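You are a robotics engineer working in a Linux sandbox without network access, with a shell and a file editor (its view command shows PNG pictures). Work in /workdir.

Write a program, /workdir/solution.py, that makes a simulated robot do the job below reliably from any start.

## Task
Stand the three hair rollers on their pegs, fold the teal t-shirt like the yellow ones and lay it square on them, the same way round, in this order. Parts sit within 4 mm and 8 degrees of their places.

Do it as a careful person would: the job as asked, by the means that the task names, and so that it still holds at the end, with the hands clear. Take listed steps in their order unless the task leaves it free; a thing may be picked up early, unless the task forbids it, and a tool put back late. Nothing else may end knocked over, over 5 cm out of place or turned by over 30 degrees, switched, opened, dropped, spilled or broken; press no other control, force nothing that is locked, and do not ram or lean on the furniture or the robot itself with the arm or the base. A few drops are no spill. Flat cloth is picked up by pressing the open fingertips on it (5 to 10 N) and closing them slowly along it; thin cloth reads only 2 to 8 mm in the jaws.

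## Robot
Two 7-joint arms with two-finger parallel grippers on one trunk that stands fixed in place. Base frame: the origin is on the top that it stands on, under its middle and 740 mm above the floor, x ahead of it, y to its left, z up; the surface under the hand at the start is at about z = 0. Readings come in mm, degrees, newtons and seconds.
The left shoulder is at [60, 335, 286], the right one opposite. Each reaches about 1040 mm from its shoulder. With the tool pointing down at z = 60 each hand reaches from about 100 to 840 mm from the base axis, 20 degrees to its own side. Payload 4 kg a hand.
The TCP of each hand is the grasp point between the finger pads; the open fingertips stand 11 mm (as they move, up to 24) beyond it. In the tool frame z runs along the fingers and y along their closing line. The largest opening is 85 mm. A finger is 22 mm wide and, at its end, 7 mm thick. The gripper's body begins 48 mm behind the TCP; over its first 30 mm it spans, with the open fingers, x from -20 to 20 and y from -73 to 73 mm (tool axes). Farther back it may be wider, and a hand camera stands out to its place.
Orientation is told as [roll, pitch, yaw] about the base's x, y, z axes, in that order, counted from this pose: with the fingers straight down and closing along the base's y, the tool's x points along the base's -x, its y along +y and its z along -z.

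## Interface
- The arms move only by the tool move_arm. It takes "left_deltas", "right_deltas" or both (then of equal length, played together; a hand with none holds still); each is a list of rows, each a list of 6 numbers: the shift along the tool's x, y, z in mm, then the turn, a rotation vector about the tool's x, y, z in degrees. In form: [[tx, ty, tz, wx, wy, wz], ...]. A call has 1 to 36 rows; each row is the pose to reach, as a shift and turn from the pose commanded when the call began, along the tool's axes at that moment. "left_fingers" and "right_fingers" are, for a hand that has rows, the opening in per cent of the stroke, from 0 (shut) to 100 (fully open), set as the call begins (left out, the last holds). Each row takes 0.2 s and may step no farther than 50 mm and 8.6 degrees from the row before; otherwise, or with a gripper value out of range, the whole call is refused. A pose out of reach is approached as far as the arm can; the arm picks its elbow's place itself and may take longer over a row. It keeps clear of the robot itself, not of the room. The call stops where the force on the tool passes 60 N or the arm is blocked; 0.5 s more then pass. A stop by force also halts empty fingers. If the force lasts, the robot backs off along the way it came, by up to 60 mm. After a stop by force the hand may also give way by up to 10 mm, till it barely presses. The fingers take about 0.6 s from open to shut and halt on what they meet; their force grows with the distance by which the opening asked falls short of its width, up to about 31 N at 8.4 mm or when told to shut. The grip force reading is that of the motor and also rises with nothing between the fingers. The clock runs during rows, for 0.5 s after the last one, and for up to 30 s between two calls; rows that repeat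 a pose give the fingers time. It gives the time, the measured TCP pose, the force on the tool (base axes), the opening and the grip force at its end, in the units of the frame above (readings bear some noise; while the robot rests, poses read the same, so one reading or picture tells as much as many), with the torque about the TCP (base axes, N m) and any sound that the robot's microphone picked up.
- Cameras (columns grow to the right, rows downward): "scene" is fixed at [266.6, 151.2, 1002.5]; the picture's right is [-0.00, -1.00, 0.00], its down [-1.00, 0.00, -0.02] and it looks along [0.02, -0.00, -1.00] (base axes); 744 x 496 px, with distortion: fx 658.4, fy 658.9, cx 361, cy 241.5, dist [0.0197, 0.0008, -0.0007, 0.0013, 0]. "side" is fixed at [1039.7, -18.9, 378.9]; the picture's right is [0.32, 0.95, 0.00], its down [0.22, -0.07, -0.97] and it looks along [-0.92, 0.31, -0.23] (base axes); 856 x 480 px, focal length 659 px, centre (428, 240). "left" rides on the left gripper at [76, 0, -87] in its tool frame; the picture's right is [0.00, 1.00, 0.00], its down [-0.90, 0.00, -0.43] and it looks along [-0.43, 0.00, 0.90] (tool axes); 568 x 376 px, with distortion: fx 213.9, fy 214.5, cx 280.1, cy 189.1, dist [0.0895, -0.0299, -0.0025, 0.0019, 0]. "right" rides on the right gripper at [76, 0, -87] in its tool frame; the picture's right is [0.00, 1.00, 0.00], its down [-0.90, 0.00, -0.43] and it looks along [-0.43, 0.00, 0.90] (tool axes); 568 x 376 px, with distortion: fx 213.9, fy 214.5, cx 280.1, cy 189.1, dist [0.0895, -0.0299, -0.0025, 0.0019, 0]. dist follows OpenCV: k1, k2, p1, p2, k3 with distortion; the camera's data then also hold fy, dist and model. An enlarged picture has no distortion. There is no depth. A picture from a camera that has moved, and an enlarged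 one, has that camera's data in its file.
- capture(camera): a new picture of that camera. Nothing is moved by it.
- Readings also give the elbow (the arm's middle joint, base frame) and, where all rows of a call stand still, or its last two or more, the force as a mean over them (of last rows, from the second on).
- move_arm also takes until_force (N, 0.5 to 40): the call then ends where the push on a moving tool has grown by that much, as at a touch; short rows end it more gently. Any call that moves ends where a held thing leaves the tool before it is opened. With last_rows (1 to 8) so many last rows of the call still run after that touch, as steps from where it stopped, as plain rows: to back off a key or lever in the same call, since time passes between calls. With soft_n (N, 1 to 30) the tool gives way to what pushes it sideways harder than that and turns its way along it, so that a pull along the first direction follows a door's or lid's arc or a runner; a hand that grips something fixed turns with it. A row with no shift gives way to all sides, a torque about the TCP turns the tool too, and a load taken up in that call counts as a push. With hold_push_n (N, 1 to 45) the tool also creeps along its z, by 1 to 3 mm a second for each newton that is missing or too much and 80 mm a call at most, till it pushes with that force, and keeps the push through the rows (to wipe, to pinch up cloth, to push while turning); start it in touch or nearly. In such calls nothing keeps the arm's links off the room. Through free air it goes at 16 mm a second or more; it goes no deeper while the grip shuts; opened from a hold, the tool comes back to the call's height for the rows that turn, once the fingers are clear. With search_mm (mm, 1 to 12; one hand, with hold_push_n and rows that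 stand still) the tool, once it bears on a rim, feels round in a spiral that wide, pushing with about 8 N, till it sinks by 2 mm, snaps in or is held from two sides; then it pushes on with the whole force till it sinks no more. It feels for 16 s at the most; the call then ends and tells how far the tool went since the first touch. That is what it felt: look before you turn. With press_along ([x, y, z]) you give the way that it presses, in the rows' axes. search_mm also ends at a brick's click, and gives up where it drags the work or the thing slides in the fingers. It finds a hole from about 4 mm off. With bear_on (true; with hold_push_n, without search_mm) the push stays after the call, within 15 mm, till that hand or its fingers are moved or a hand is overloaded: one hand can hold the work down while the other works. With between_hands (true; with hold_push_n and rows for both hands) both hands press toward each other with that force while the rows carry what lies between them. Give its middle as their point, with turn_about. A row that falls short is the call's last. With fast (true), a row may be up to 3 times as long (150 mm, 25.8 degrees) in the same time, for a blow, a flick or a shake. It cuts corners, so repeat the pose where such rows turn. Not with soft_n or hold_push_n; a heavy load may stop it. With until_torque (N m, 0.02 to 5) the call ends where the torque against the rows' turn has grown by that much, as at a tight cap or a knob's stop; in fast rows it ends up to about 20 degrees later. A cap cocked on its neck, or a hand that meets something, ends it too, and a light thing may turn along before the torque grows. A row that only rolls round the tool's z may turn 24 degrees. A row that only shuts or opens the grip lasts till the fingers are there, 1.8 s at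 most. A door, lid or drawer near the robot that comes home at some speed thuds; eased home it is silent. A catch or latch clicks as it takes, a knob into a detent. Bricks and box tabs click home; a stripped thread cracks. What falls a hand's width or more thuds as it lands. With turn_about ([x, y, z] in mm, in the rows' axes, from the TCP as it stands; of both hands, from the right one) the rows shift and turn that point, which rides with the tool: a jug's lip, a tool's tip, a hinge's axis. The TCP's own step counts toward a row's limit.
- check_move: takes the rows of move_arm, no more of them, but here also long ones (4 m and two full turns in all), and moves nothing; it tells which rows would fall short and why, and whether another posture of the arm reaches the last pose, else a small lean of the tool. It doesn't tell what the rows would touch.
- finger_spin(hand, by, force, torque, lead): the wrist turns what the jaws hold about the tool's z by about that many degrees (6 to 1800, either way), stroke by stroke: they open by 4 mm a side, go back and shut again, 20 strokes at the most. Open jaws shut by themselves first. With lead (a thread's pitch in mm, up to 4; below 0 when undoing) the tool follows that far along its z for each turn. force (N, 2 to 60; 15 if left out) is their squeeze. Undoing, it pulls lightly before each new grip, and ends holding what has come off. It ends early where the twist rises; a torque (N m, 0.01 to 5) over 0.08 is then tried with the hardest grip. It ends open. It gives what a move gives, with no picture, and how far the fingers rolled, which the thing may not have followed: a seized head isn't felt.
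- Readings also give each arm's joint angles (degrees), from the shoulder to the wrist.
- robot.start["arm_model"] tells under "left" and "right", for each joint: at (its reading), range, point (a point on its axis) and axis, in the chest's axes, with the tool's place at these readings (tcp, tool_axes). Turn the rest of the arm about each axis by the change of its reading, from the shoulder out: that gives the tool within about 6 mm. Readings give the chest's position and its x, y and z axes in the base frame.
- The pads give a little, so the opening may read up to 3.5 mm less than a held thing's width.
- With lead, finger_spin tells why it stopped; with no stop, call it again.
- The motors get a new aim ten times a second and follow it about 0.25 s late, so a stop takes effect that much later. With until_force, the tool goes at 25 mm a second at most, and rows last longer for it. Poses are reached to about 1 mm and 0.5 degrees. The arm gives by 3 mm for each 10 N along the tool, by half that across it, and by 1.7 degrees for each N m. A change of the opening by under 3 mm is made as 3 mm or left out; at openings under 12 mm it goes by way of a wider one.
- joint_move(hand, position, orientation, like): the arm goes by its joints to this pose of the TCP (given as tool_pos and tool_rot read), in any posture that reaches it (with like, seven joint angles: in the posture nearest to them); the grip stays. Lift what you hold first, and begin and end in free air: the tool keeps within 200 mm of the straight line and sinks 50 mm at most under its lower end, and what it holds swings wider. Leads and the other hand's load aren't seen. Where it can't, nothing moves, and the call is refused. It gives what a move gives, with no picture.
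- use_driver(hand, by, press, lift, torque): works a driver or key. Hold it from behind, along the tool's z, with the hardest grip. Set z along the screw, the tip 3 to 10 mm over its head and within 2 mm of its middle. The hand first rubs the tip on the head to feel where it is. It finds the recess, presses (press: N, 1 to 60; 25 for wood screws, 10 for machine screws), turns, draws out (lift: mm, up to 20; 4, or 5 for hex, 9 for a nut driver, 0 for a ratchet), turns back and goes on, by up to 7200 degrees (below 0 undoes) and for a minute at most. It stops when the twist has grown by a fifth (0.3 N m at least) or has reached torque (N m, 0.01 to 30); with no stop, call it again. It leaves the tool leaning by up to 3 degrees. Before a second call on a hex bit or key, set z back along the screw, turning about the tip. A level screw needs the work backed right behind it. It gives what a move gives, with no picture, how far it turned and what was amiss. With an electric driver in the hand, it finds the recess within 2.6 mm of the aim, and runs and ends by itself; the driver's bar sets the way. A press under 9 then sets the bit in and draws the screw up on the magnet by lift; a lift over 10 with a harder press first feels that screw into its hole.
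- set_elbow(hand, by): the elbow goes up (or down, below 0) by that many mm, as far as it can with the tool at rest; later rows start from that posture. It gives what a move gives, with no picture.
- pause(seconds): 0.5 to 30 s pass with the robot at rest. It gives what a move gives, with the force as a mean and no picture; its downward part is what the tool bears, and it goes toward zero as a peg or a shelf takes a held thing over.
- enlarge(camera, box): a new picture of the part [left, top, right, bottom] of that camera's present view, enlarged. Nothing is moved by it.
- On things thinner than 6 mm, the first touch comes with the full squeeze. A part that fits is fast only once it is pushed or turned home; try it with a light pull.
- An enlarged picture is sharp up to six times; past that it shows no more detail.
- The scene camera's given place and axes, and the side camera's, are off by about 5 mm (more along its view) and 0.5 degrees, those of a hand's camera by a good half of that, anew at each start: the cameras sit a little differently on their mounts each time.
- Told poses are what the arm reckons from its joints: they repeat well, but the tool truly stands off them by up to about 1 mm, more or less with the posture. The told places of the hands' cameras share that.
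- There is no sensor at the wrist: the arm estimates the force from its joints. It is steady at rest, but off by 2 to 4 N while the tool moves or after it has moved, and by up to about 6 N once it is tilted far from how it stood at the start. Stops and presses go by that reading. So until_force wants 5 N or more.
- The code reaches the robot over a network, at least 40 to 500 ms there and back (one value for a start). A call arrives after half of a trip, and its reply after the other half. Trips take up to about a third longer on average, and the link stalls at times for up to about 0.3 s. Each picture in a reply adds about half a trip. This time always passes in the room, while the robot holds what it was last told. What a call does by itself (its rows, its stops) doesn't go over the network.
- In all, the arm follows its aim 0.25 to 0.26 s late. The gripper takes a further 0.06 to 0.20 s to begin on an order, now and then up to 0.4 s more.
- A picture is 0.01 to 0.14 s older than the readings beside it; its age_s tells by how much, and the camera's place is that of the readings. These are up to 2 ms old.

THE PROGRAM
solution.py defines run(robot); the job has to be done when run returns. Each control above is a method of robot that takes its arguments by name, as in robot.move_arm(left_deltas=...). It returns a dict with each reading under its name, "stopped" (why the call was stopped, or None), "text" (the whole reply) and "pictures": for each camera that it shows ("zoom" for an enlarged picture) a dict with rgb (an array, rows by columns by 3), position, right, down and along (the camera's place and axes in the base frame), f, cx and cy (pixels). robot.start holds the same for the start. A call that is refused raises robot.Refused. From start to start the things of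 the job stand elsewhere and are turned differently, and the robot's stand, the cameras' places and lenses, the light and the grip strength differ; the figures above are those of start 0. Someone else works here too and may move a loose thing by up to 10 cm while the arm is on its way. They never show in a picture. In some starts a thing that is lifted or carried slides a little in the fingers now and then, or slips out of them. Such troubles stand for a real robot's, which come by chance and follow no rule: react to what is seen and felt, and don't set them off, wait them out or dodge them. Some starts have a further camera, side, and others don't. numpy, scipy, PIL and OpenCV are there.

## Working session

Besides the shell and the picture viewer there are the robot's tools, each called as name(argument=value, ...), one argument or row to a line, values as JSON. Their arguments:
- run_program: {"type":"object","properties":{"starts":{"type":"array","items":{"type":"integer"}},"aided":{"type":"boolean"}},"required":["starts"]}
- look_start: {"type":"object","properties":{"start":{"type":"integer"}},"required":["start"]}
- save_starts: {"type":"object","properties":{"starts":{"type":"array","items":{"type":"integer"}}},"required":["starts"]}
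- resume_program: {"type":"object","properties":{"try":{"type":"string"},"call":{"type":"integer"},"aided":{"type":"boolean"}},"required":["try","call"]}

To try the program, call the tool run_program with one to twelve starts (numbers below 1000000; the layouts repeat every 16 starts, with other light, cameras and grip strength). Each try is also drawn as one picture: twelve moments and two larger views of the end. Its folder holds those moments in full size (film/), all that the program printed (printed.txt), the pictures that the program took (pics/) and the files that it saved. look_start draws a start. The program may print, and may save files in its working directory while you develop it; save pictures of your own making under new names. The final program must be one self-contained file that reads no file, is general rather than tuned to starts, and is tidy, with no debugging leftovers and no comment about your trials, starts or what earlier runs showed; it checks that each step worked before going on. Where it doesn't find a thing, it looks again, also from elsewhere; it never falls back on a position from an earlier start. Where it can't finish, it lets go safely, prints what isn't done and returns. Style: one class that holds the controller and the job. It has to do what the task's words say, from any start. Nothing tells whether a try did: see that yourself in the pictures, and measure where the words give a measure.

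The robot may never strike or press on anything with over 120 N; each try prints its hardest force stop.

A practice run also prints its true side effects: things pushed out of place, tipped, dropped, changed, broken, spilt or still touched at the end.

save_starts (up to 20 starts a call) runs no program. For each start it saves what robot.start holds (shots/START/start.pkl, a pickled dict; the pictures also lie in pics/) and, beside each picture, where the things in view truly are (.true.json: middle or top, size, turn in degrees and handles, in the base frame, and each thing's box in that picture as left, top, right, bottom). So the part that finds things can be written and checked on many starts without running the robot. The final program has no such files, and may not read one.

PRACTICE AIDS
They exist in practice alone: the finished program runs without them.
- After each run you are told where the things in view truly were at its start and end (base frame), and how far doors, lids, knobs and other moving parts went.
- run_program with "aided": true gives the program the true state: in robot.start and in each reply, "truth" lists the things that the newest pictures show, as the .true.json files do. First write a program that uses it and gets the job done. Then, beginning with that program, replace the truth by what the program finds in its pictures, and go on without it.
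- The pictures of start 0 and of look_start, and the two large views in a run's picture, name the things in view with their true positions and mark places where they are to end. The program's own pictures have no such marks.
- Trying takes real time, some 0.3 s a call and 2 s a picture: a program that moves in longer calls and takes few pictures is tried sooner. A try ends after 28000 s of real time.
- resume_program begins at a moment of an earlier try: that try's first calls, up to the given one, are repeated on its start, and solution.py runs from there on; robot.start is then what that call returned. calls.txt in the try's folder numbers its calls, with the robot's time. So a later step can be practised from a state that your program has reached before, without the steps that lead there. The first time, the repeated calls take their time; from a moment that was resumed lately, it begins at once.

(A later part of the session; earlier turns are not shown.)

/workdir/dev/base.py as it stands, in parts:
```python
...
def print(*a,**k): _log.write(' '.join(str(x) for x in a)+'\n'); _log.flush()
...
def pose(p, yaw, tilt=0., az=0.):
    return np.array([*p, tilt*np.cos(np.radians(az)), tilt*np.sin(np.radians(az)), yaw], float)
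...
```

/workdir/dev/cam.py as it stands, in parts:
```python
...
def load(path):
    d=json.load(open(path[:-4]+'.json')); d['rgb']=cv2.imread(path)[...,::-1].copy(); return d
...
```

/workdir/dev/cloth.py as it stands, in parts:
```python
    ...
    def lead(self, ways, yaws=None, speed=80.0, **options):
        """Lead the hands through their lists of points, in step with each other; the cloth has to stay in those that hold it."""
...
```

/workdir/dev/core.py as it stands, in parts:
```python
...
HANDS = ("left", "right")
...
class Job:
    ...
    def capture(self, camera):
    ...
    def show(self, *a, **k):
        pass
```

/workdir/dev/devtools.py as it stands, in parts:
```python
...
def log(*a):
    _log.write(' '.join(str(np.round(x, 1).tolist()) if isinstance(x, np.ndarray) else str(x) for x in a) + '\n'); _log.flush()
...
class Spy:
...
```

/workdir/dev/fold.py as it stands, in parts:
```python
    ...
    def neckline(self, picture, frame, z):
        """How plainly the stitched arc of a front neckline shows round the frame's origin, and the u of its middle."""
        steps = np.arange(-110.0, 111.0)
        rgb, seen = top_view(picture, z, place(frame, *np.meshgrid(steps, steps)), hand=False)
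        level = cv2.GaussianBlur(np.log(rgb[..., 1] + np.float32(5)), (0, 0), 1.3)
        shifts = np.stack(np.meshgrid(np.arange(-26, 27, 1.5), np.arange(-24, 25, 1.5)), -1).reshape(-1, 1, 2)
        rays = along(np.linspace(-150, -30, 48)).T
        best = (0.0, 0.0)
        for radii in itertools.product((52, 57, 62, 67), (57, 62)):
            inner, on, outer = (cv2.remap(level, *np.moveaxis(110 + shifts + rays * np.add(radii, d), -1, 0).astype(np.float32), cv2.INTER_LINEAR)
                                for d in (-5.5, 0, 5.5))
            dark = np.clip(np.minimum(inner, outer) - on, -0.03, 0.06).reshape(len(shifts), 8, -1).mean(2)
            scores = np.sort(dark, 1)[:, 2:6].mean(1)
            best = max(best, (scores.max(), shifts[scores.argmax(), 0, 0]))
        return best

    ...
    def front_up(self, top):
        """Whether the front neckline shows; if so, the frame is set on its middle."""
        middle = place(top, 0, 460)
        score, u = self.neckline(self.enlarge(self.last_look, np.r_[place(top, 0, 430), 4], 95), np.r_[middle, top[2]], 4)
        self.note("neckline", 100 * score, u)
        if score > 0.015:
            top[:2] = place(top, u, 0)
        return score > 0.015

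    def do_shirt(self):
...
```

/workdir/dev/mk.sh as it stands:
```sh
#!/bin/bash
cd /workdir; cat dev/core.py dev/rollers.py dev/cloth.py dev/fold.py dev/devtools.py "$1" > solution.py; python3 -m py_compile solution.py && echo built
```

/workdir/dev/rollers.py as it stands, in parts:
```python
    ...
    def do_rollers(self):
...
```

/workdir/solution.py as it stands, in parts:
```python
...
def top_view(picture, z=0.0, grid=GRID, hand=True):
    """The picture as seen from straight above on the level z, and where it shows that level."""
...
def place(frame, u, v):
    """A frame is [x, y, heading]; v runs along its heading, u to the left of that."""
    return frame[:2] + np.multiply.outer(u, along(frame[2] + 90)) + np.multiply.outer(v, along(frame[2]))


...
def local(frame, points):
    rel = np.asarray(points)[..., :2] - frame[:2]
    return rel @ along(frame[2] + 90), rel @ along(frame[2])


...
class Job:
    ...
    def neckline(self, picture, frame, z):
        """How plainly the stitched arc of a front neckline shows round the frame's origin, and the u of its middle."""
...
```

run_program(
  starts=[0,1,2,3,4,5,6,7,9,11,13,15],
  aided=true,
)

```text
start 0: the program ran to its end; ended at 21 s after 11 calls; force stops 0; side effects: none; picture: runs/021_start0/film.png
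truly, at the start (base frame, mm): roller stand middle [284.0, 369.0, 39.0], turned 103.0 degrees; hair roller middle [413.0, 363.0, 39.0], turned 103.0 degrees; hair roller middle [429.0, 440.0, 39.0], turned 103.0 degrees; hair roller middle [484.0, 393.0, 39.0], turned 103.0 degrees; teal t-shirt middle [335.0, 81.0, 35.0], its own corners (two of the hem, then the upper outer ends) [[360.0, 21.0, 1.0], [313.0, 72.0, 1.0], [347.0, 187.0, 2.0], [375.0, 105.0, 1.0]], the middle of its top edge [356.0, 96.0, 78.0], 17% lying open; roller board middle [354.0, 386.0, 4.0], turned 103.0 degrees; folded yellow t-shirt middle [375.0, -175.0, 39.0], turned 73.0 degrees; folded yellow t-shirt middle [365.0, -175.0, 18.0], turned 70.0 degrees; linen board middle [369.0, -176.0, 4.0], turned 72.0 degrees
truly, at the end (base frame, mm): roller stand middle [284.0, 369.0, 39.0], turned 103.0 degrees; hair roller middle [413.0, 363.0, 39.0], turned 103.0 degrees; hair roller middle [429.0, 440.0, 39.0], turned 103.0 degrees; hair roller middle [484.0, 393.0, 39.0], turned 103.0 degrees; teal t-shirt middle [335.0, 81.0, 35.0], its own corners (two of the hem, then the upper outer ends) [[360.0, 21.0, 1.0], [313.0, 72.0, 1.0], [347.0, 187.0, 2.0], [375.0, 105.0, 1.0]], the middle of its top edge [356.0, 96.0, 78.0], 17% lying open; folded yellow t-shirt middle [375.0, -175.0, 39.0], turned 73.0 degrees; folded yellow t-shirt middle [365.0, -175.0, 18.0], turned 70.0 degrees; linen board middle [369.0, -176.0, 4.0], turned 72.0 degrees; roller board middle [354.0, 386.0, 4.0], turned 103.0 degrees

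start 1: the program ran to its end; ended at 22 s after 11 calls; force stops 0; side effects: none; picture: runs/021_start1/film.png
truly, at the start (base frame, mm): roller stand middle [256.0, 392.0, 39.0], turned 95.0 degrees; hair roller middle [383.0, 367.0, 39.0], turned 95.0 degrees; hair roller middle [410.0, 441.0, 39.0], turned 95.0 degrees; hair roller middle [458.0, 387.0, 39.0], turned 95.0 degrees; teal t-shirt middle [318.0, 93.0, 36.0], its own corners (two of the hem, then the upper outer ends) [[391.0, 89.0, 3.0], [306.0, 72.0, 20.0], [303.0, 194.0, 1.0], [372.0, 16.0, 1.0]], the middle of its top edge [225.0, 141.0, 3.0], 16% lying open; roller board middle [328.0, 398.0, 4.0], turned 95.0 degrees; folded yellow t-shirt middle [334.0, -246.0, 39.0], turned 99.0 degrees; folded yellow t-shirt middle [322.0, -259.0, 18.0], turned 97.0 degrees
truly, at the end (base frame, mm): roller stand middle [256.0, 392.0, 39.0], turned 95.0 degrees; hair roller middle [383.0, 367.0, 39.0], turned 95.0 degrees; hair roller middle [410.0, 441.0, 39.0], turned 95.0 degrees; hair roller middle [458.0, 387.0, 39.0], turned 95.0 degrees; teal t-shirt middle [318.0, 93.0, 36.0], its own corners (two of the hem, then the upper outer ends) [[391.0, 89.0, 3.0], [306.0, 72.0, 20.0], [303.0, 194.0, 1.0], [372.0, 16.0, 1.0]], the middle of its top edge [225.0, 141.0, 3.0], 16% lying open; folded yellow t-shirt middle [334.0, -246.0, 39.0], turned 99.0 degrees; folded yellow t-shirt middle [322.0, -259.0, 18.0], turned 97.0 degrees; linen board middle [329.0, -250.0, 4.0], turned 98.0 degrees; roller board middle [328.0, 398.0, 4.0], turned 95.0 degrees

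start 2: the program ran to its end; ended at 7 s after 7 calls; force stops 0; side effects: none; picture: runs/021_start2/film.png
truly, at the start (base frame, mm): roller stand middle [238.0, 374.0, 39.0], turned 110.0 degrees; hair roller middle [366.0, 383.0, 39.0], turned 110.0 degrees; hair roller middle [373.0, 461.0, 39.0], turned 110.0 degrees; hair roller middle [433.0, 421.0, 39.0], turned 110.0 degrees; teal t-shirt middle [318.0, 93.0, 36.0], its own corners (two of the hem, then the upper outer ends) [[391.0, 89.0, 3.0], [306.0, 72.0, 20.0], [303.0, 194.0, 1.0], [372.0, 16.0, 1.0]], the middle of its top edge [225.0, 141.0, 3.0], 16% lying open; roller board middle [305.0, 398.0, 4.0], turned 110.0 degrees; folded yellow t-shirt middle [380.0, -248.0, 39.0], turned 102.0 degrees; folded yellow t-shirt middle [370.0, -261.0, 18.0], turned 100.0 degrees; linen board middle [376.0, -252.0, 4.0], turned 101.0 degrees
truly, at the end (base frame, mm): roller stand middle [238.0, 374.0, 39.0], turned 110.0 degrees; hair roller middle [366.0, 383.0, 39.0], turned 110.0 degrees; hair roller middle [373.0, 461.0, 39.0], turned 110.0 degrees; hair roller middle [433.0, 421.0, 39.0], turned 110.0 degrees; teal t-shirt middle [318.0, 93.0, 36.0], its own corners (two of the hem, then the upper outer ends) [[391.0, 89.0, 3.0], [306.0, 72.0, 20.0], [303.0, 194.0, 1.0], [372.0, 16.0, 1.0]], the middle of its top edge [225.0, 141.0, 3.0], 16% lying open; folded yellow t-shirt middle [380.0, -248.0, 39.0], turned 102.0 degrees; folded yellow t-shirt middle [370.0, -261.0, 18.0], turned 100.0 degrees; linen board middle [376.0, -252.0, 4.0], turned 101.0 degrees; roller board middle [305.0, 398.0, 4.0], turned 110.0 degrees

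start 3: the program ran to its end; ended at 9 s after 7 calls; force stops 0; side effects: none; picture: runs/021_start3/film.png
truly, at the start (base frame, mm): roller stand middle [297.0, 423.0, 39.0], turned 93.0 degrees; hair roller middle [423.0, 396.0, 39.0], turned 93.0 degrees; hair roller middle [452.0, 468.0, 39.0], turned 93.0 degrees; hair roller middle [498.0, 413.0, 39.0], turned 93.0 degrees; teal t-shirt middle [309.0, 119.0, 35.0], its own corners (two of the hem, then the upper outer ends) [[284.0, 179.0, 1.0], [331.0, 128.0, 1.0], [297.0, 13.0, 2.0], [269.0, 94.0, 1.0]], the middle of its top edge [288.0, 104.0, 78.0], 17% lying open; roller board middle [369.0, 427.0, 4.0], turned 93.0 degrees; folded yellow t-shirt middle [337.0, -259.0, 39.0], turned 79.0 degrees
truly, at the end (base frame, mm): roller stand middle [297.0, 423.0, 39.0], turned 93.0 degrees; hair roller middle [423.0, 396.0, 39.0], turned 93.0 degrees; hair roller middle [452.0, 468.0, 39.0], turned 93.0 degrees; hair roller middle [498.0, 413.0, 39.0], turned 93.0 degrees; teal t-shirt middle [309.0, 119.0, 35.0], its own corners (two of the hem, then the upper outer ends) [[284.0, 179.0, 1.0], [331.0, 128.0, 1.0], [297.0, 13.0, 2.0], [269.0, 94.0, 1.0]], the middle of its top edge [288.0, 104.0, 78.0], 17% lying open; folded yellow t-shirt middle [337.0, -259.0, 39.0], turned 79.0 degrees; folded yellow t-shirt middle [327.0, -255.0, 18.0], turned 76.0 degrees; linen board middle [331.0, -260.0, 4.0], turned 78.0 degrees

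start 4: the program ran to its end; ended at 8 s after 7 calls; force stops 0; side effects: none; picture: runs/021_start4/film.png
truly, at the start (base frame, mm): roller stand middle [258.0, 442.0, 39.0], turned 93.0 degrees; hair roller middle [383.0, 413.0, 39.0], turned 93.0 degrees; hair roller middle [413.0, 486.0, 39.0], turned 93.0 degrees; hair roller middle [458.0, 430.0, 39.0], turned 93.0 degrees; teal t-shirt middle [335.0, 81.0, 35.0], its own corners (two of the hem, then the upper outer ends) [[360.0, 21.0, 1.0], [313.0, 72.0, 1.0], [347.0, 187.0, 2.0], [375.0, 105.0, 1.0]], the middle of its top edge [356.0, 96.0, 78.0], 17% lying open; roller board middle [330.0, 446.0, 4.0], turned 93.0 degrees; folded yellow t-shirt middle [370.0, -210.0, 39.0], turned 107.0 degrees; folded yellow t-shirt middle [361.0, -223.0, 18.0], turned 105.0 degrees; linen board middle [366.0, -214.0, 4.0], turned 106.0 degrees
truly, at the end (base frame, mm): roller stand middle [258.0, 442.0, 39.0], turned 93.0 degrees; hair roller middle [383.0, 413.0, 39.0], turned 93.0 degrees; hair roller middle [413.0, 486.0, 39.0], turned 93.0 degrees; hair roller middle [458.0, 430.0, 39.0], turned 93.0 degrees; teal t-shirt middle [335.0, 81.0, 35.0], its own corners (two of the hem, then the upper outer ends) [[360.0, 21.0, 1.0], [313.0, 72.0, 1.0], [347.0, 187.0, 2.0], [375.0, 105.0, 1.0]], the middle of its top edge [356.0, 96.0, 78.0], 17% lying open; folded yellow t-shirt middle [370.0, -210.0, 39.0], turned 107.0 degrees; folded yellow t-shirt middle [361.0, -223.0, 18.0], turned 105.0 degrees; linen board middle [366.0, -214.0, 4.0], turned 106.0 degrees

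start 5: the program ran to its end; ended at 8 s after 7 calls; force stops 0; side effects: none; picture: runs/021_start5/film.png
truly, at the start (base frame, mm): roller stand middle [241.0, 437.0, 39.0], turned 80.0 degrees; hair roller middle [357.0, 382.0, 39.0], turned 80.0 degrees; hair roller middle [402.0, 446.0, 39.0], turned 80.0 degrees; hair roller middle [434.0, 382.0, 39.0], turned 80.0 degrees; teal t-shirt middle [309.0, 119.0, 35.0], its own corners (two of the hem, then the upper outer ends) [[284.0, 179.0, 1.0], [331.0, 128.0, 1.0], [297.0, 13.0, 2.0], [269.0, 94.0, 1.0]], the middle of its top edge [288.0, 104.0, 78.0], 17% lying open; folded yellow t-shirt middle [323.0, -187.0, 39.0], turned 82.0 degrees; roller board middle [312.0, 425.0, 4.0], turned 80.0 degrees; folded yellow t-shirt middle [314.0, -183.0, 18.0], turned 80.0 degrees; linen board middle [318.0, -189.0, 4.0], turned 81.0 degrees
truly, at the end (base frame, mm): roller stand middle [241.0, 437.0, 39.0], turned 80.0 degrees; hair roller middle [357.0, 382.0, 39.0], turned 80.0 degrees; hair roller middle [402.0, 446.0, 39.0], turned 80.0 degrees; hair roller middle [434.0, 382.0, 39.0], turned 80.0 degrees; teal t-shirt middle [309.0, 119.0, 35.0], its own corners (two of the hem, then the upper outer ends) [[284.0, 179.0, 1.0], [331.0, 128.0, 1.0], [297.0, 13.0, 2.0], [269.0, 94.0, 1.0]], the middle of its top edge [288.0, 104.0, 78.0], 17% lying open; folded yellow t-shirt middle [323.0, -187.0, 39.0], turned 82.0 degrees; folded yellow t-shirt middle [314.0, -183.0, 18.0], turned 80.0 degrees; linen board middle [318.0, -189.0, 4.0], turned 81.0 degrees

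start 6: the program ran to its end; ended at 9 s after 7 calls; force stops 0; side effects: none; picture: runs/021_start6/film.png
truly, at the start (base frame, mm): roller stand middle [252.0, 426.0, 39.0], turned 104.0 degrees; hair roller middle [381.0, 422.0, 39.0], turned 104.0 degrees; hair roller middle [396.0, 499.0, 39.0], turned 104.0 degrees; hair roller middle [452.0, 453.0, 39.0], turned 104.0 degrees; teal t-shirt middle [335.0, 81.0, 35.0], its own corners (two of the hem, then the upper outer ends) [[360.0, 21.0, 1.0], [313.0, 72.0, 1.0], [347.0, 187.0, 2.0], [375.0, 105.0, 1.0]], the middle of its top edge [356.0, 96.0, 78.0], 17% lying open; roller board middle [322.0, 444.0, 4.0], turned 104.0 degrees; folded yellow t-shirt middle [323.0, -186.0, 39.0], turned 67.0 degrees; folded yellow t-shirt middle [313.0, -190.0, 18.0], turned 64.0 degrees; linen board middle [317.0, -187.0, 4.0], turned 66.0 degrees
truly, at the end (base frame, mm): roller stand middle [252.0, 426.0, 39.0], turned 104.0 degrees; hair roller middle [381.0, 422.0, 39.0], turned 104.0 degrees; hair roller middle [396.0, 499.0, 39.0], turned 104.0 degrees; hair roller middle [452.0, 453.0, 39.0], turned 104.0 degrees; teal t-shirt middle [335.0, 81.0, 35.0], its own corners (two of the hem, then the upper outer ends) [[360.0, 21.0, 1.0], [313.0, 72.0, 1.0], [347.0, 187.0, 2.0], [375.0, 105.0, 1.0]], the middle of its top edge [356.0, 96.0, 78.0], 17% lying open; folded yellow t-shirt middle [323.0, -186.0, 39.0], turned 67.0 degrees; folded yellow t-shirt middle [313.0, -190.0, 18.0], turned 64.0 degrees; linen board middle [317.0, -187.0, 4.0], turned 66.0 degrees

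start 7: the program ran to its end; ended at 7 s after 7 calls; force stops 0; side effects: none; picture: runs/021_start7/film.png
truly, at the start (base frame, mm): roller stand middle [276.0, 382.0, 39.0], turned 98.0 degrees; hair roller middle [404.0, 364.0, 39.0], turned 98.0 degrees; hair roller middle [427.0, 439.0, 39.0], turned 98.0 degrees; hair roller middle [477.0, 388.0, 39.0], turned 98.0 degrees; teal t-shirt middle [326.0, 107.0, 36.0], its own corners (two of the hem, then the upper outer ends) [[253.0, 111.0, 3.0], [338.0, 128.0, 20.0], [342.0, 6.0, 1.0], [272.0, 184.0, 1.0]], the middle of its top edge [419.0, 59.0, 3.0], 17% lying open; folded yellow t-shirt middle [377.0, -179.0, 39.0], turned 108.0 degrees; folded yellow t-shirt middle [367.0, -192.0, 18.0], turned 105.0 degrees; linen board middle [372.0, -183.0, 4.0], turned 106.0 degrees; roller board middle [348.0, 392.0, 4.0], turned 98.0 degrees
truly, at the end (base frame, mm): roller stand middle [276.0, 382.0, 39.0], turned 98.0 degrees; hair roller middle [404.0, 364.0, 39.0], turned 98.0 degrees; hair roller middle [427.0, 439.0, 39.0], turned 98.0 degrees; hair roller middle [477.0, 388.0, 39.0], turned 98.0 degrees; teal t-shirt middle [326.0, 107.0, 36.0], its own corners (two of the hem, then the upper outer ends) [[253.0, 111.0, 3.0], [338.0, 128.0, 20.0], [342.0, 6.0, 1.0], [272.0, 184.0, 1.0]], the middle of its top edge [419.0, 59.0, 3.0], 17% lying open; folded yellow t-shirt middle [377.0, -179.0, 39.0], turned 108.0 degrees; folded yellow t-shirt middle [367.0, -192.0, 18.0], turned 105.0 degrees; linen board middle [372.0, -183.0, 4.0], turned 106.0 degrees; roller board middle [348.0, 392.0, 4.0], turned 98.0 degrees

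start 9: the program ran to its end; ended at 8 s after 7 calls; force stops 0; side effects: none; picture: runs/021_start9/film.png
truly, at the start (base frame, mm): roller stand middle [239.0, 382.0, 39.0], turned 108.0 degrees; hair roller middle [368.0, 387.0, 39.0], turned 108.0 degrees; hair roller middle [377.0, 465.0, 39.0], turned 108.0 degrees; hair roller middle [436.0, 424.0, 39.0], turned 108.0 degrees; teal t-shirt middle [326.0, 107.0, 36.0], its own corners (two of the hem, then the upper outer ends) [[253.0, 111.0, 3.0], [338.0, 128.0, 20.0], [342.0, 6.0, 1.0], [272.0, 184.0, 1.0]], the middle of its top edge [419.0, 59.0, 3.0], 17% lying open; folded yellow t-shirt middle [333.0, -184.0, 39.0], turned 112.0 degrees; roller board middle [307.0, 404.0, 4.0], turned 108.0 degrees; folded yellow t-shirt middle [325.0, -195.0, 18.0], turned 109.0 degrees; linen board middle [329.0, -189.0, 4.0], turned 111.0 degrees
truly, at the end (base frame, mm): roller stand middle [239.0, 382.0, 39.0], turned 108.0 degrees; hair roller middle [368.0, 387.0, 39.0], turned 108.0 degrees; hair roller middle [377.0, 465.0, 39.0], turned 108.0 degrees; hair roller middle [436.0, 424.0, 39.0], turned 108.0 degrees; teal t-shirt middle [326.0, 107.0, 36.0], its own corners (two of the hem, then the upper outer ends) [[253.0, 111.0, 3.0], [338.0, 128.0, 20.0], [342.0, 6.0, 1.0], [272.0, 184.0, 1.0]], the middle of its top edge [419.0, 59.0, 3.0], 17% lying open; folded yellow t-shirt middle [333.0, -184.0, 39.0], turned 112.0 degrees; folded yellow t-shirt middle [325.0, -195.0, 18.0], turned 109.0 degrees; linen board middle [329.0, -189.0, 4.0], turned 111.0 degrees; roller board middle [307.0, 404.0, 4.0], turned 108.0 degrees

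start 11: the program ran to its end; ended at 8 s after 7 calls; force stops 0; side effects: none; picture: runs/021_start11/film.png
truly, at the start (base frame, mm): roller stand middle [240.0, 382.0, 39.0], turned 101.0 degrees; hair roller middle [368.0, 371.0, 39.0], turned 101.0 degrees; hair roller middle [388.0, 447.0, 39.0], turned 101.0 degrees; hair roller middle [441.0, 397.0, 39.0], turned 101.0 degrees; teal t-shirt middle [335.0, 81.0, 35.0], its own corners (two of the hem, then the upper outer ends) [[360.0, 21.0, 1.0], [313.0, 72.0, 1.0], [347.0, 187.0, 2.0], [375.0, 105.0, 1.0]], the middle of its top edge [356.0, 96.0, 78.0], 17% lying open; roller board middle [311.0, 396.0, 4.0], turned 101.0 degrees; folded yellow t-shirt middle [327.0, -210.0, 39.0], turned 116.0 degrees; folded yellow t-shirt middle [320.0, -219.0, 18.0], turned 114.0 degrees; linen board middle [324.0, -215.0, 4.0], turned 115.0 degrees
truly, at the end (base frame, mm): roller stand middle [240.0, 382.0, 39.0], turned 101.0 degrees; hair roller middle [368.0, 371.0, 39.0], turned 101.0 degrees; hair roller middle [388.0, 447.0, 39.0], turned 101.0 degrees; hair roller middle [441.0, 397.0, 39.0], turned 101.0 degrees; teal t-shirt middle [335.0, 81.0, 35.0], its own corners (two of the hem, then the upper outer ends) [[360.0, 21.0, 1.0], [313.0, 72.0, 1.0], [347.0, 187.0, 2.0], [375.0, 105.0, 1.0]], the middle of its top edge [356.0, 96.0, 78.0], 17% lying open; folded yellow t-shirt middle [327.0, -210.0, 39.0], turned 116.0 degrees; folded yellow t-shirt middle [320.0, -219.0, 18.0], turned 114.0 degrees; linen board middle [324.0, -215.0, 4.0], turned 115.0 degrees; roller board middle [311.0, 396.0, 4.0], turned 101.0 degrees

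start 13: the program ran to its end; ended at 8 s after 7 calls; force stops 0; side effects: none; picture: runs/021_start13/film.png
truly, at the start (base frame, mm): roller stand middle [292.0, 404.0, 39.0], turned 101.0 degrees; hair roller middle [420.0, 393.0, 39.0], turned 101.0 degrees; hair roller middle [439.0, 469.0, 39.0], turned 101.0 degrees; hair roller middle [493.0, 421.0, 39.0], turned 101.0 degrees; teal t-shirt middle [326.0, 107.0, 36.0], its own corners (two of the hem, then the upper outer ends) [[253.0, 111.0, 3.0], [338.0, 128.0, 20.0], [342.0, 6.0, 1.0], [272.0, 184.0, 1.0]], the middle of its top edge [419.0, 59.0, 3.0], 17% lying open; roller board middle [363.0, 418.0, 4.0], turned 101.0 degrees; folded yellow t-shirt middle [329.0, -271.0, 39.0], turned 118.0 degrees; folded yellow t-shirt middle [322.0, -279.0, 18.0], turned 116.0 degrees; linen board middle [325.0, -276.0, 4.0], turned 117.0 degrees
truly, at the end (base frame, mm): roller stand middle [292.0, 404.0, 39.0], turned 101.0 degrees; hair roller middle [420.0, 393.0, 39.0], turned 101.0 degrees; hair roller middle [439.0, 469.0, 39.0], turned 101.0 degrees; hair roller middle [493.0, 421.0, 39.0], turned 101.0 degrees; teal t-shirt middle [326.0, 107.0, 36.0], its own corners (two of the hem, then the upper outer ends) [[253.0, 111.0, 3.0], [338.0, 128.0, 20.0], [342.0, 6.0, 1.0], [272.0, 184.0, 1.0]], the middle of its top edge [419.0, 59.0, 3.0], 17% lying open; folded yellow t-shirt middle [329.0, -271.0, 39.0], turned 118.0 degrees; folded yellow t-shirt middle [322.0, -279.0, 18.0], turned 116.0 degrees; linen board middle [325.0, -276.0, 4.0], turned 117.0 degrees

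start 15: the program ran to its end; ended at 12 s after 7 calls; force stops 0; side effects: none; picture: runs/021_start15/film.png
truly, at the start (base frame, mm): roller stand middle [282.0, 418.0, 39.0], turned 88.0 degrees; hair roller middle [405.0, 379.0, 39.0], turned 88.0 degrees; hair roller middle [441.0, 448.0, 39.0], turned 88.0 degrees; hair roller middle [481.0, 389.0, 39.0], turned 88.0 degrees; teal t-shirt middle [309.0, 119.0, 35.0], its own corners (two of the hem, then the upper outer ends) [[284.0, 179.0, 1.0], [331.0, 128.0, 1.0], [297.0, 13.0, 2.0], [269.0, 94.0, 1.0]], the middle of its top edge [288.0, 104.0, 78.0], 17% lying open; roller board middle [354.0, 416.0, 4.0], turned 88.0 degrees; folded yellow t-shirt middle [337.0, -268.0, 39.0], turned 118.0 degrees
truly, at the end (base frame, mm): roller stand middle [282.0, 418.0, 39.0], turned 88.0 degrees; hair roller middle [405.0, 379.0, 39.0], turned 88.0 degrees; hair roller middle [441.0, 448.0, 39.0], turned 88.0 degrees; hair roller middle [481.0, 389.0, 39.0], turned 88.0 degrees; teal t-shirt middle [309.0, 119.0, 35.0], its own corners (two of the hem, then the upper outer ends) [[284.0, 179.0, 1.0], [331.0, 128.0, 1.0], [297.0, 13.0, 2.0], [269.0, 94.0, 1.0]], the middle of its top edge [288.0, 104.0, 78.0], 17% lying open; folded yellow t-shirt middle [337.0, -268.0, 39.0], turned 118.0 degrees; folded yellow t-shirt middle [331.0, -277.0, 18.0], turned 116.0 degrees; linen board middle [334.0, -273.0, 4.0], turned 117.0 degrees
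```

```bash
cd /workdir; grep "join" runs/021_start*/log.txt | cut -c1-200; tail -1 runs/021_start0/log.txt | cut -c1-200; python3 - <<'E'
import sys,glob,pickle,time,json; sys.path.insert(0,'/workdir')
import os; os.chdir('/tmp')
from solution import *
j=Job.__new__(Job); ims=[]
for s in [0,1,2,3,4,5,6,7,9,11,13,15]:
    p,z,f,wood=pickle.load(open(f'/workdir/runs/021_start{s}/pile.pkl','rb'))
    t=[t for g in glob.glob(f'/workdir/shots/{s}/pics/*.true.json') for t in json.load(open(g))['things'] if 'yellow' in t['name'] and t['centre'][2]>30][0]
    T=np.r_[t['centre'][:2],t['yaw']-90]
    st=np.arange(-150.,150); g=place(T,*np.meshgrid(-st,-st))
    im=top_view(z,47,g,hand=False)[0][...,::-1].copy(); cv2.rectangle(im,(150-107,150-122),(150+107,150+122),(255,0,0),1); ims.append(im)
    print(s,np.round(local(T,f)),f[2]-T[2],[np.round(100*j.neckline(z,np.r_[place(np.r_[f[:2],f[2]+k],0,100),f[2]+k],47)[0],1) for k in (180,0,90,270)])
cv2.imwrite('/tmp/a.png',np.vstack([np.hstack(ims[i:i+4]) for i in (0,4,8)]))
E
```

```text
runs/021_start0/log.txt:#9 join n=0 t=14.2 dt=5.4 real=6 L 410,130,400 F1,-1,1 w85.3 E100,159 J-108,-24,-107,74,-23,98,-4 
runs/021_start0/log.txt:left_joint angles: [-107.6, -23.7, -107.0, 74.1, -22.9, 97.9, -4.3]
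runs/021_start0/log.txt:right_joint angles: [59.6, 6.2, 49.6, 88.8, -3.8, 93.1, -10.0]
runs/021_start0/log.txt:#10 join n=0 t=19.8 dt=5.6 real=5 L 410,130,400 F2,1,1 w85.3 E176,340 J-1,17,-44,74,12,93,-41 
runs/021_start0/log.txt:left_joint angles: [-1.4, 16.6, -44.2, 74.5, 11.7, 93.2, -41.0]
runs/021_start0/log.txt:right_joint angles: [59.6, 6.2, 49.6, 88.8, -3.8, 93.1, -10.0]
runs/021_start1/log.txt:#9 join n=0 t=14.8 dt=5.5 real=7 L 410,130,399 F0,4,1 w85.3 E99,157 J-107,-24,-106,74,-23,98,-4 
runs/021_start1/log.txt:left_joint angles: [-107.2, -24.0, -106.1, 74.2, -23.2, 98.1, -3.6]
runs/021_start1/log.txt:right_joint angles: [60.8, 6.5, 51.5, 88.7, -4.3, 93.3, -9.2]
runs/021_start1/log.txt:#10 join n=0 t=20.4 dt=5.6 real=7 L 409,130,400 F1,2,1 w85.3 E177,341 J-2,17,-45,75,12,93,-41 
runs/021_start1/log.txt:left_joint angles: [-1.7, 16.7, -44.7, 74.7, 11.9, 93.3, -40.9]
runs/021_start1/log.txt:right_joint angles: [60.8, 6.5, 51.5, 88.7, -4.3, 93.3, -9.2]
#11 move n=2 t=20.9 dt=1.1 real=1 L 410,230,400 F2,-1,-0 w85.3 E123,357 J-18,10,-40,81,6,91,-22 
0 [3. 4.] -2.0 [np.float32(5.9), np.float32(0.9), np.float32(0.8), np.float32(0.9)]
1 [4. 4.] -1.0 [np.float32(6.0), np.float32(0.8), np.float32(0.8), np.float32(0.9)]
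2 [6. 6.] -2.0 [np.float32(5.9), np.float32(1.1), np.float32(0.8), np.float32(0.6)]
3 [ 4. -2.] -3.0 [np.float32(6.0), np.float32(0.7), np.float32(0.8), np.float32(0.6)]
4 [-0.  2.] -1.0 [np.float32(6.0), np.float32(0.7), np.float32(0.6), np.float32(0.5)]
5 [4. 0.] -1.0 [np.float32(6.0), np.float32(0.9), np.float32(0.7), np.float32(1.5)]
6 [5. 4.] -3.0 [np.float32(6.0), np.float32(0.9), np.float32(0.8), np.float32(0.7)]
7 [2. 3.] -2.0 [np.float32(6.0), np.float32(0.6), np.float32(0.8), np.float32(0.8)]
9 [-1.  5.] -2.0 [np.float32(6.0), np.float32(0.8), np.float32(0.6), np.float32(0.7)]
11 [-3.  2.] -1.0 [np.float32(6.0), np.float32(0.6), np.float32(1.1), np.float32(0.5)]
13 [0. 3.] -1.0 [np.float32(6.0), np.float32(0.7), np.float32(0.7), np.float32(0.8)]
15 [-2.  7.] -2.0 [np.float32(6.0), np.float32(0.8), np.float32(0.6), np.float32(0.6)]
```

View /tmp/a.png

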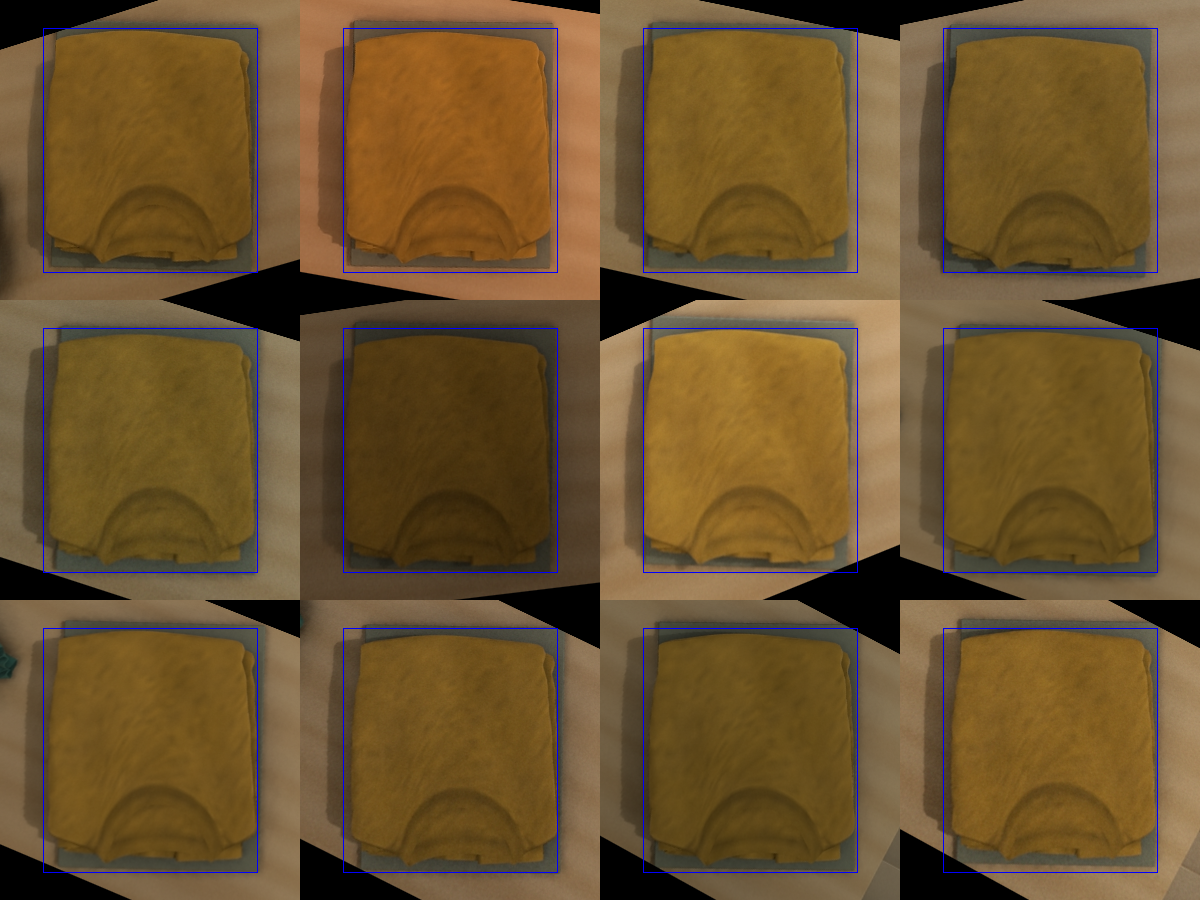

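```bash
cd /workdir; sed -i 's/rays = along(np.linspace(-150, -30, 48)).T/rays = along(np.linspace(-115, -20, 48)).T/' dev/fold.py
cat > dev/x5.py <<'E'

L, R = HANDS
class Dev2(Dev):
    def enlarge(self, *a):
        self.z = super().enlarge(*a); return self.z
    def front_up(self, f):
        tr = self.robot.truth; f0 = f.copy(); seen = super().front_up(f)
        if not tr: return seen
        h1, h2 = np.array(tr['own_corners'][:2]); n = np.array(tr['neck'])
        face = float(np.cross(h2 - h1, n - (h1 + h2) / 2)[2]) > 0
        pickle.dump((self.z, f0, face, n), open('z%02d.pkl' % self.k, 'wb'))
        log('FRONT', face, 'neck', np.array(local(f0, n)))
        if not face: f[:] = f0
        return face
def run(robot):
    j = Dev2(Spy(robot))
    try:
        j.do_rollers(); log('ROLLERS', j.robot.t); j.robot.cap = j.robot.t + 275
        j.do_shirt()
        j.lead({"left": [[*j.pose["left"][:2], 330], [400, 300, 380]], "right": [[*j.pose["right"][:2], 330], [370, -220, 380]]}, {h: -180 for h in HANDS}, 110, rest=1, jaws={R: 85})
        p = j.capture(R); j.show(top_view(p, 60)[0]); j.capture('side'); log('END', j.robot.truth)
        pickle.dump(j.enlarge(p, np.r_[j.robot.truth['centre']], 160), open('end.pkl', 'wb'))
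    except RuntimeError as e:
        log('FAILED', e); print(e)
E
sed -i 's/if score > 0.015:/if score > 0.033:/; s/return score > 0.015/return score > 0.033/' dev/fold.py; dev/mk.sh dev/x5.py
cat > dev/brief.py <<'E'
import sys,glob,re
for d in sorted(glob.glob(f'/workdir/runs/{sys.argv[1]}_start*'),key=lambda d:int(re.findall(r'start(\d+)',d)[0])):
    s=re.findall(r'start(\d+)',d)[0]
    if len(sys.argv)>2 and s not in sys.argv[2].split(','): continue
    out=[]; t=0; v=0; on=False
    for l in open(d+'/log.txt'):
        l=l.strip()
        m=re.search(r' t=([\d.]+)',l)
        if m: t=float(m[1])
        if l.startswith('view'): v=int(l.split()[1])
        if l.startswith('#'):
            if 'out of reach' in l and 'set_' not in l: out.append('REACH'+l.split()[0])
            elif 'stopped' in l and 'as much as was asked' not in l: out.append('STOP'+l.split()[0])
            elif 'join' in l: out.append('reset')
            if 'heard' in l or 'sound' in l: out.append('SOUND'+l.split()[0])
            continue
        if re.match('stand|loose|camera|pegs|depth|view|grips',l): continue
        if l.startswith('ends'): l='v%d ends '%(v+1)+' '.join(l.split()[-3:])
        if l.startswith('trailing'): l='v%d '%v+' '.join(l.split('[')[0].split()[1:])+' %.1f'%min(eval('['+l.split('[')[1].split(']')[0]+']'))
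        if l.startswith('END'): l='END t=%.0f'%t
        if l.startswith('span'): l='%.0f'%float(l.split()[1])
        if l.startswith('HELD'): l=l[5:].replace('?','').replace(' ','')
        if l.startswith('pile'): continue
        if l.startswith('LOST') or l.startswith('FAILED'): l+=' t=%.0f'%t
        out.append(l[:90])
    print('s'+s,'|'.join(out))
E
```

```text
built
```

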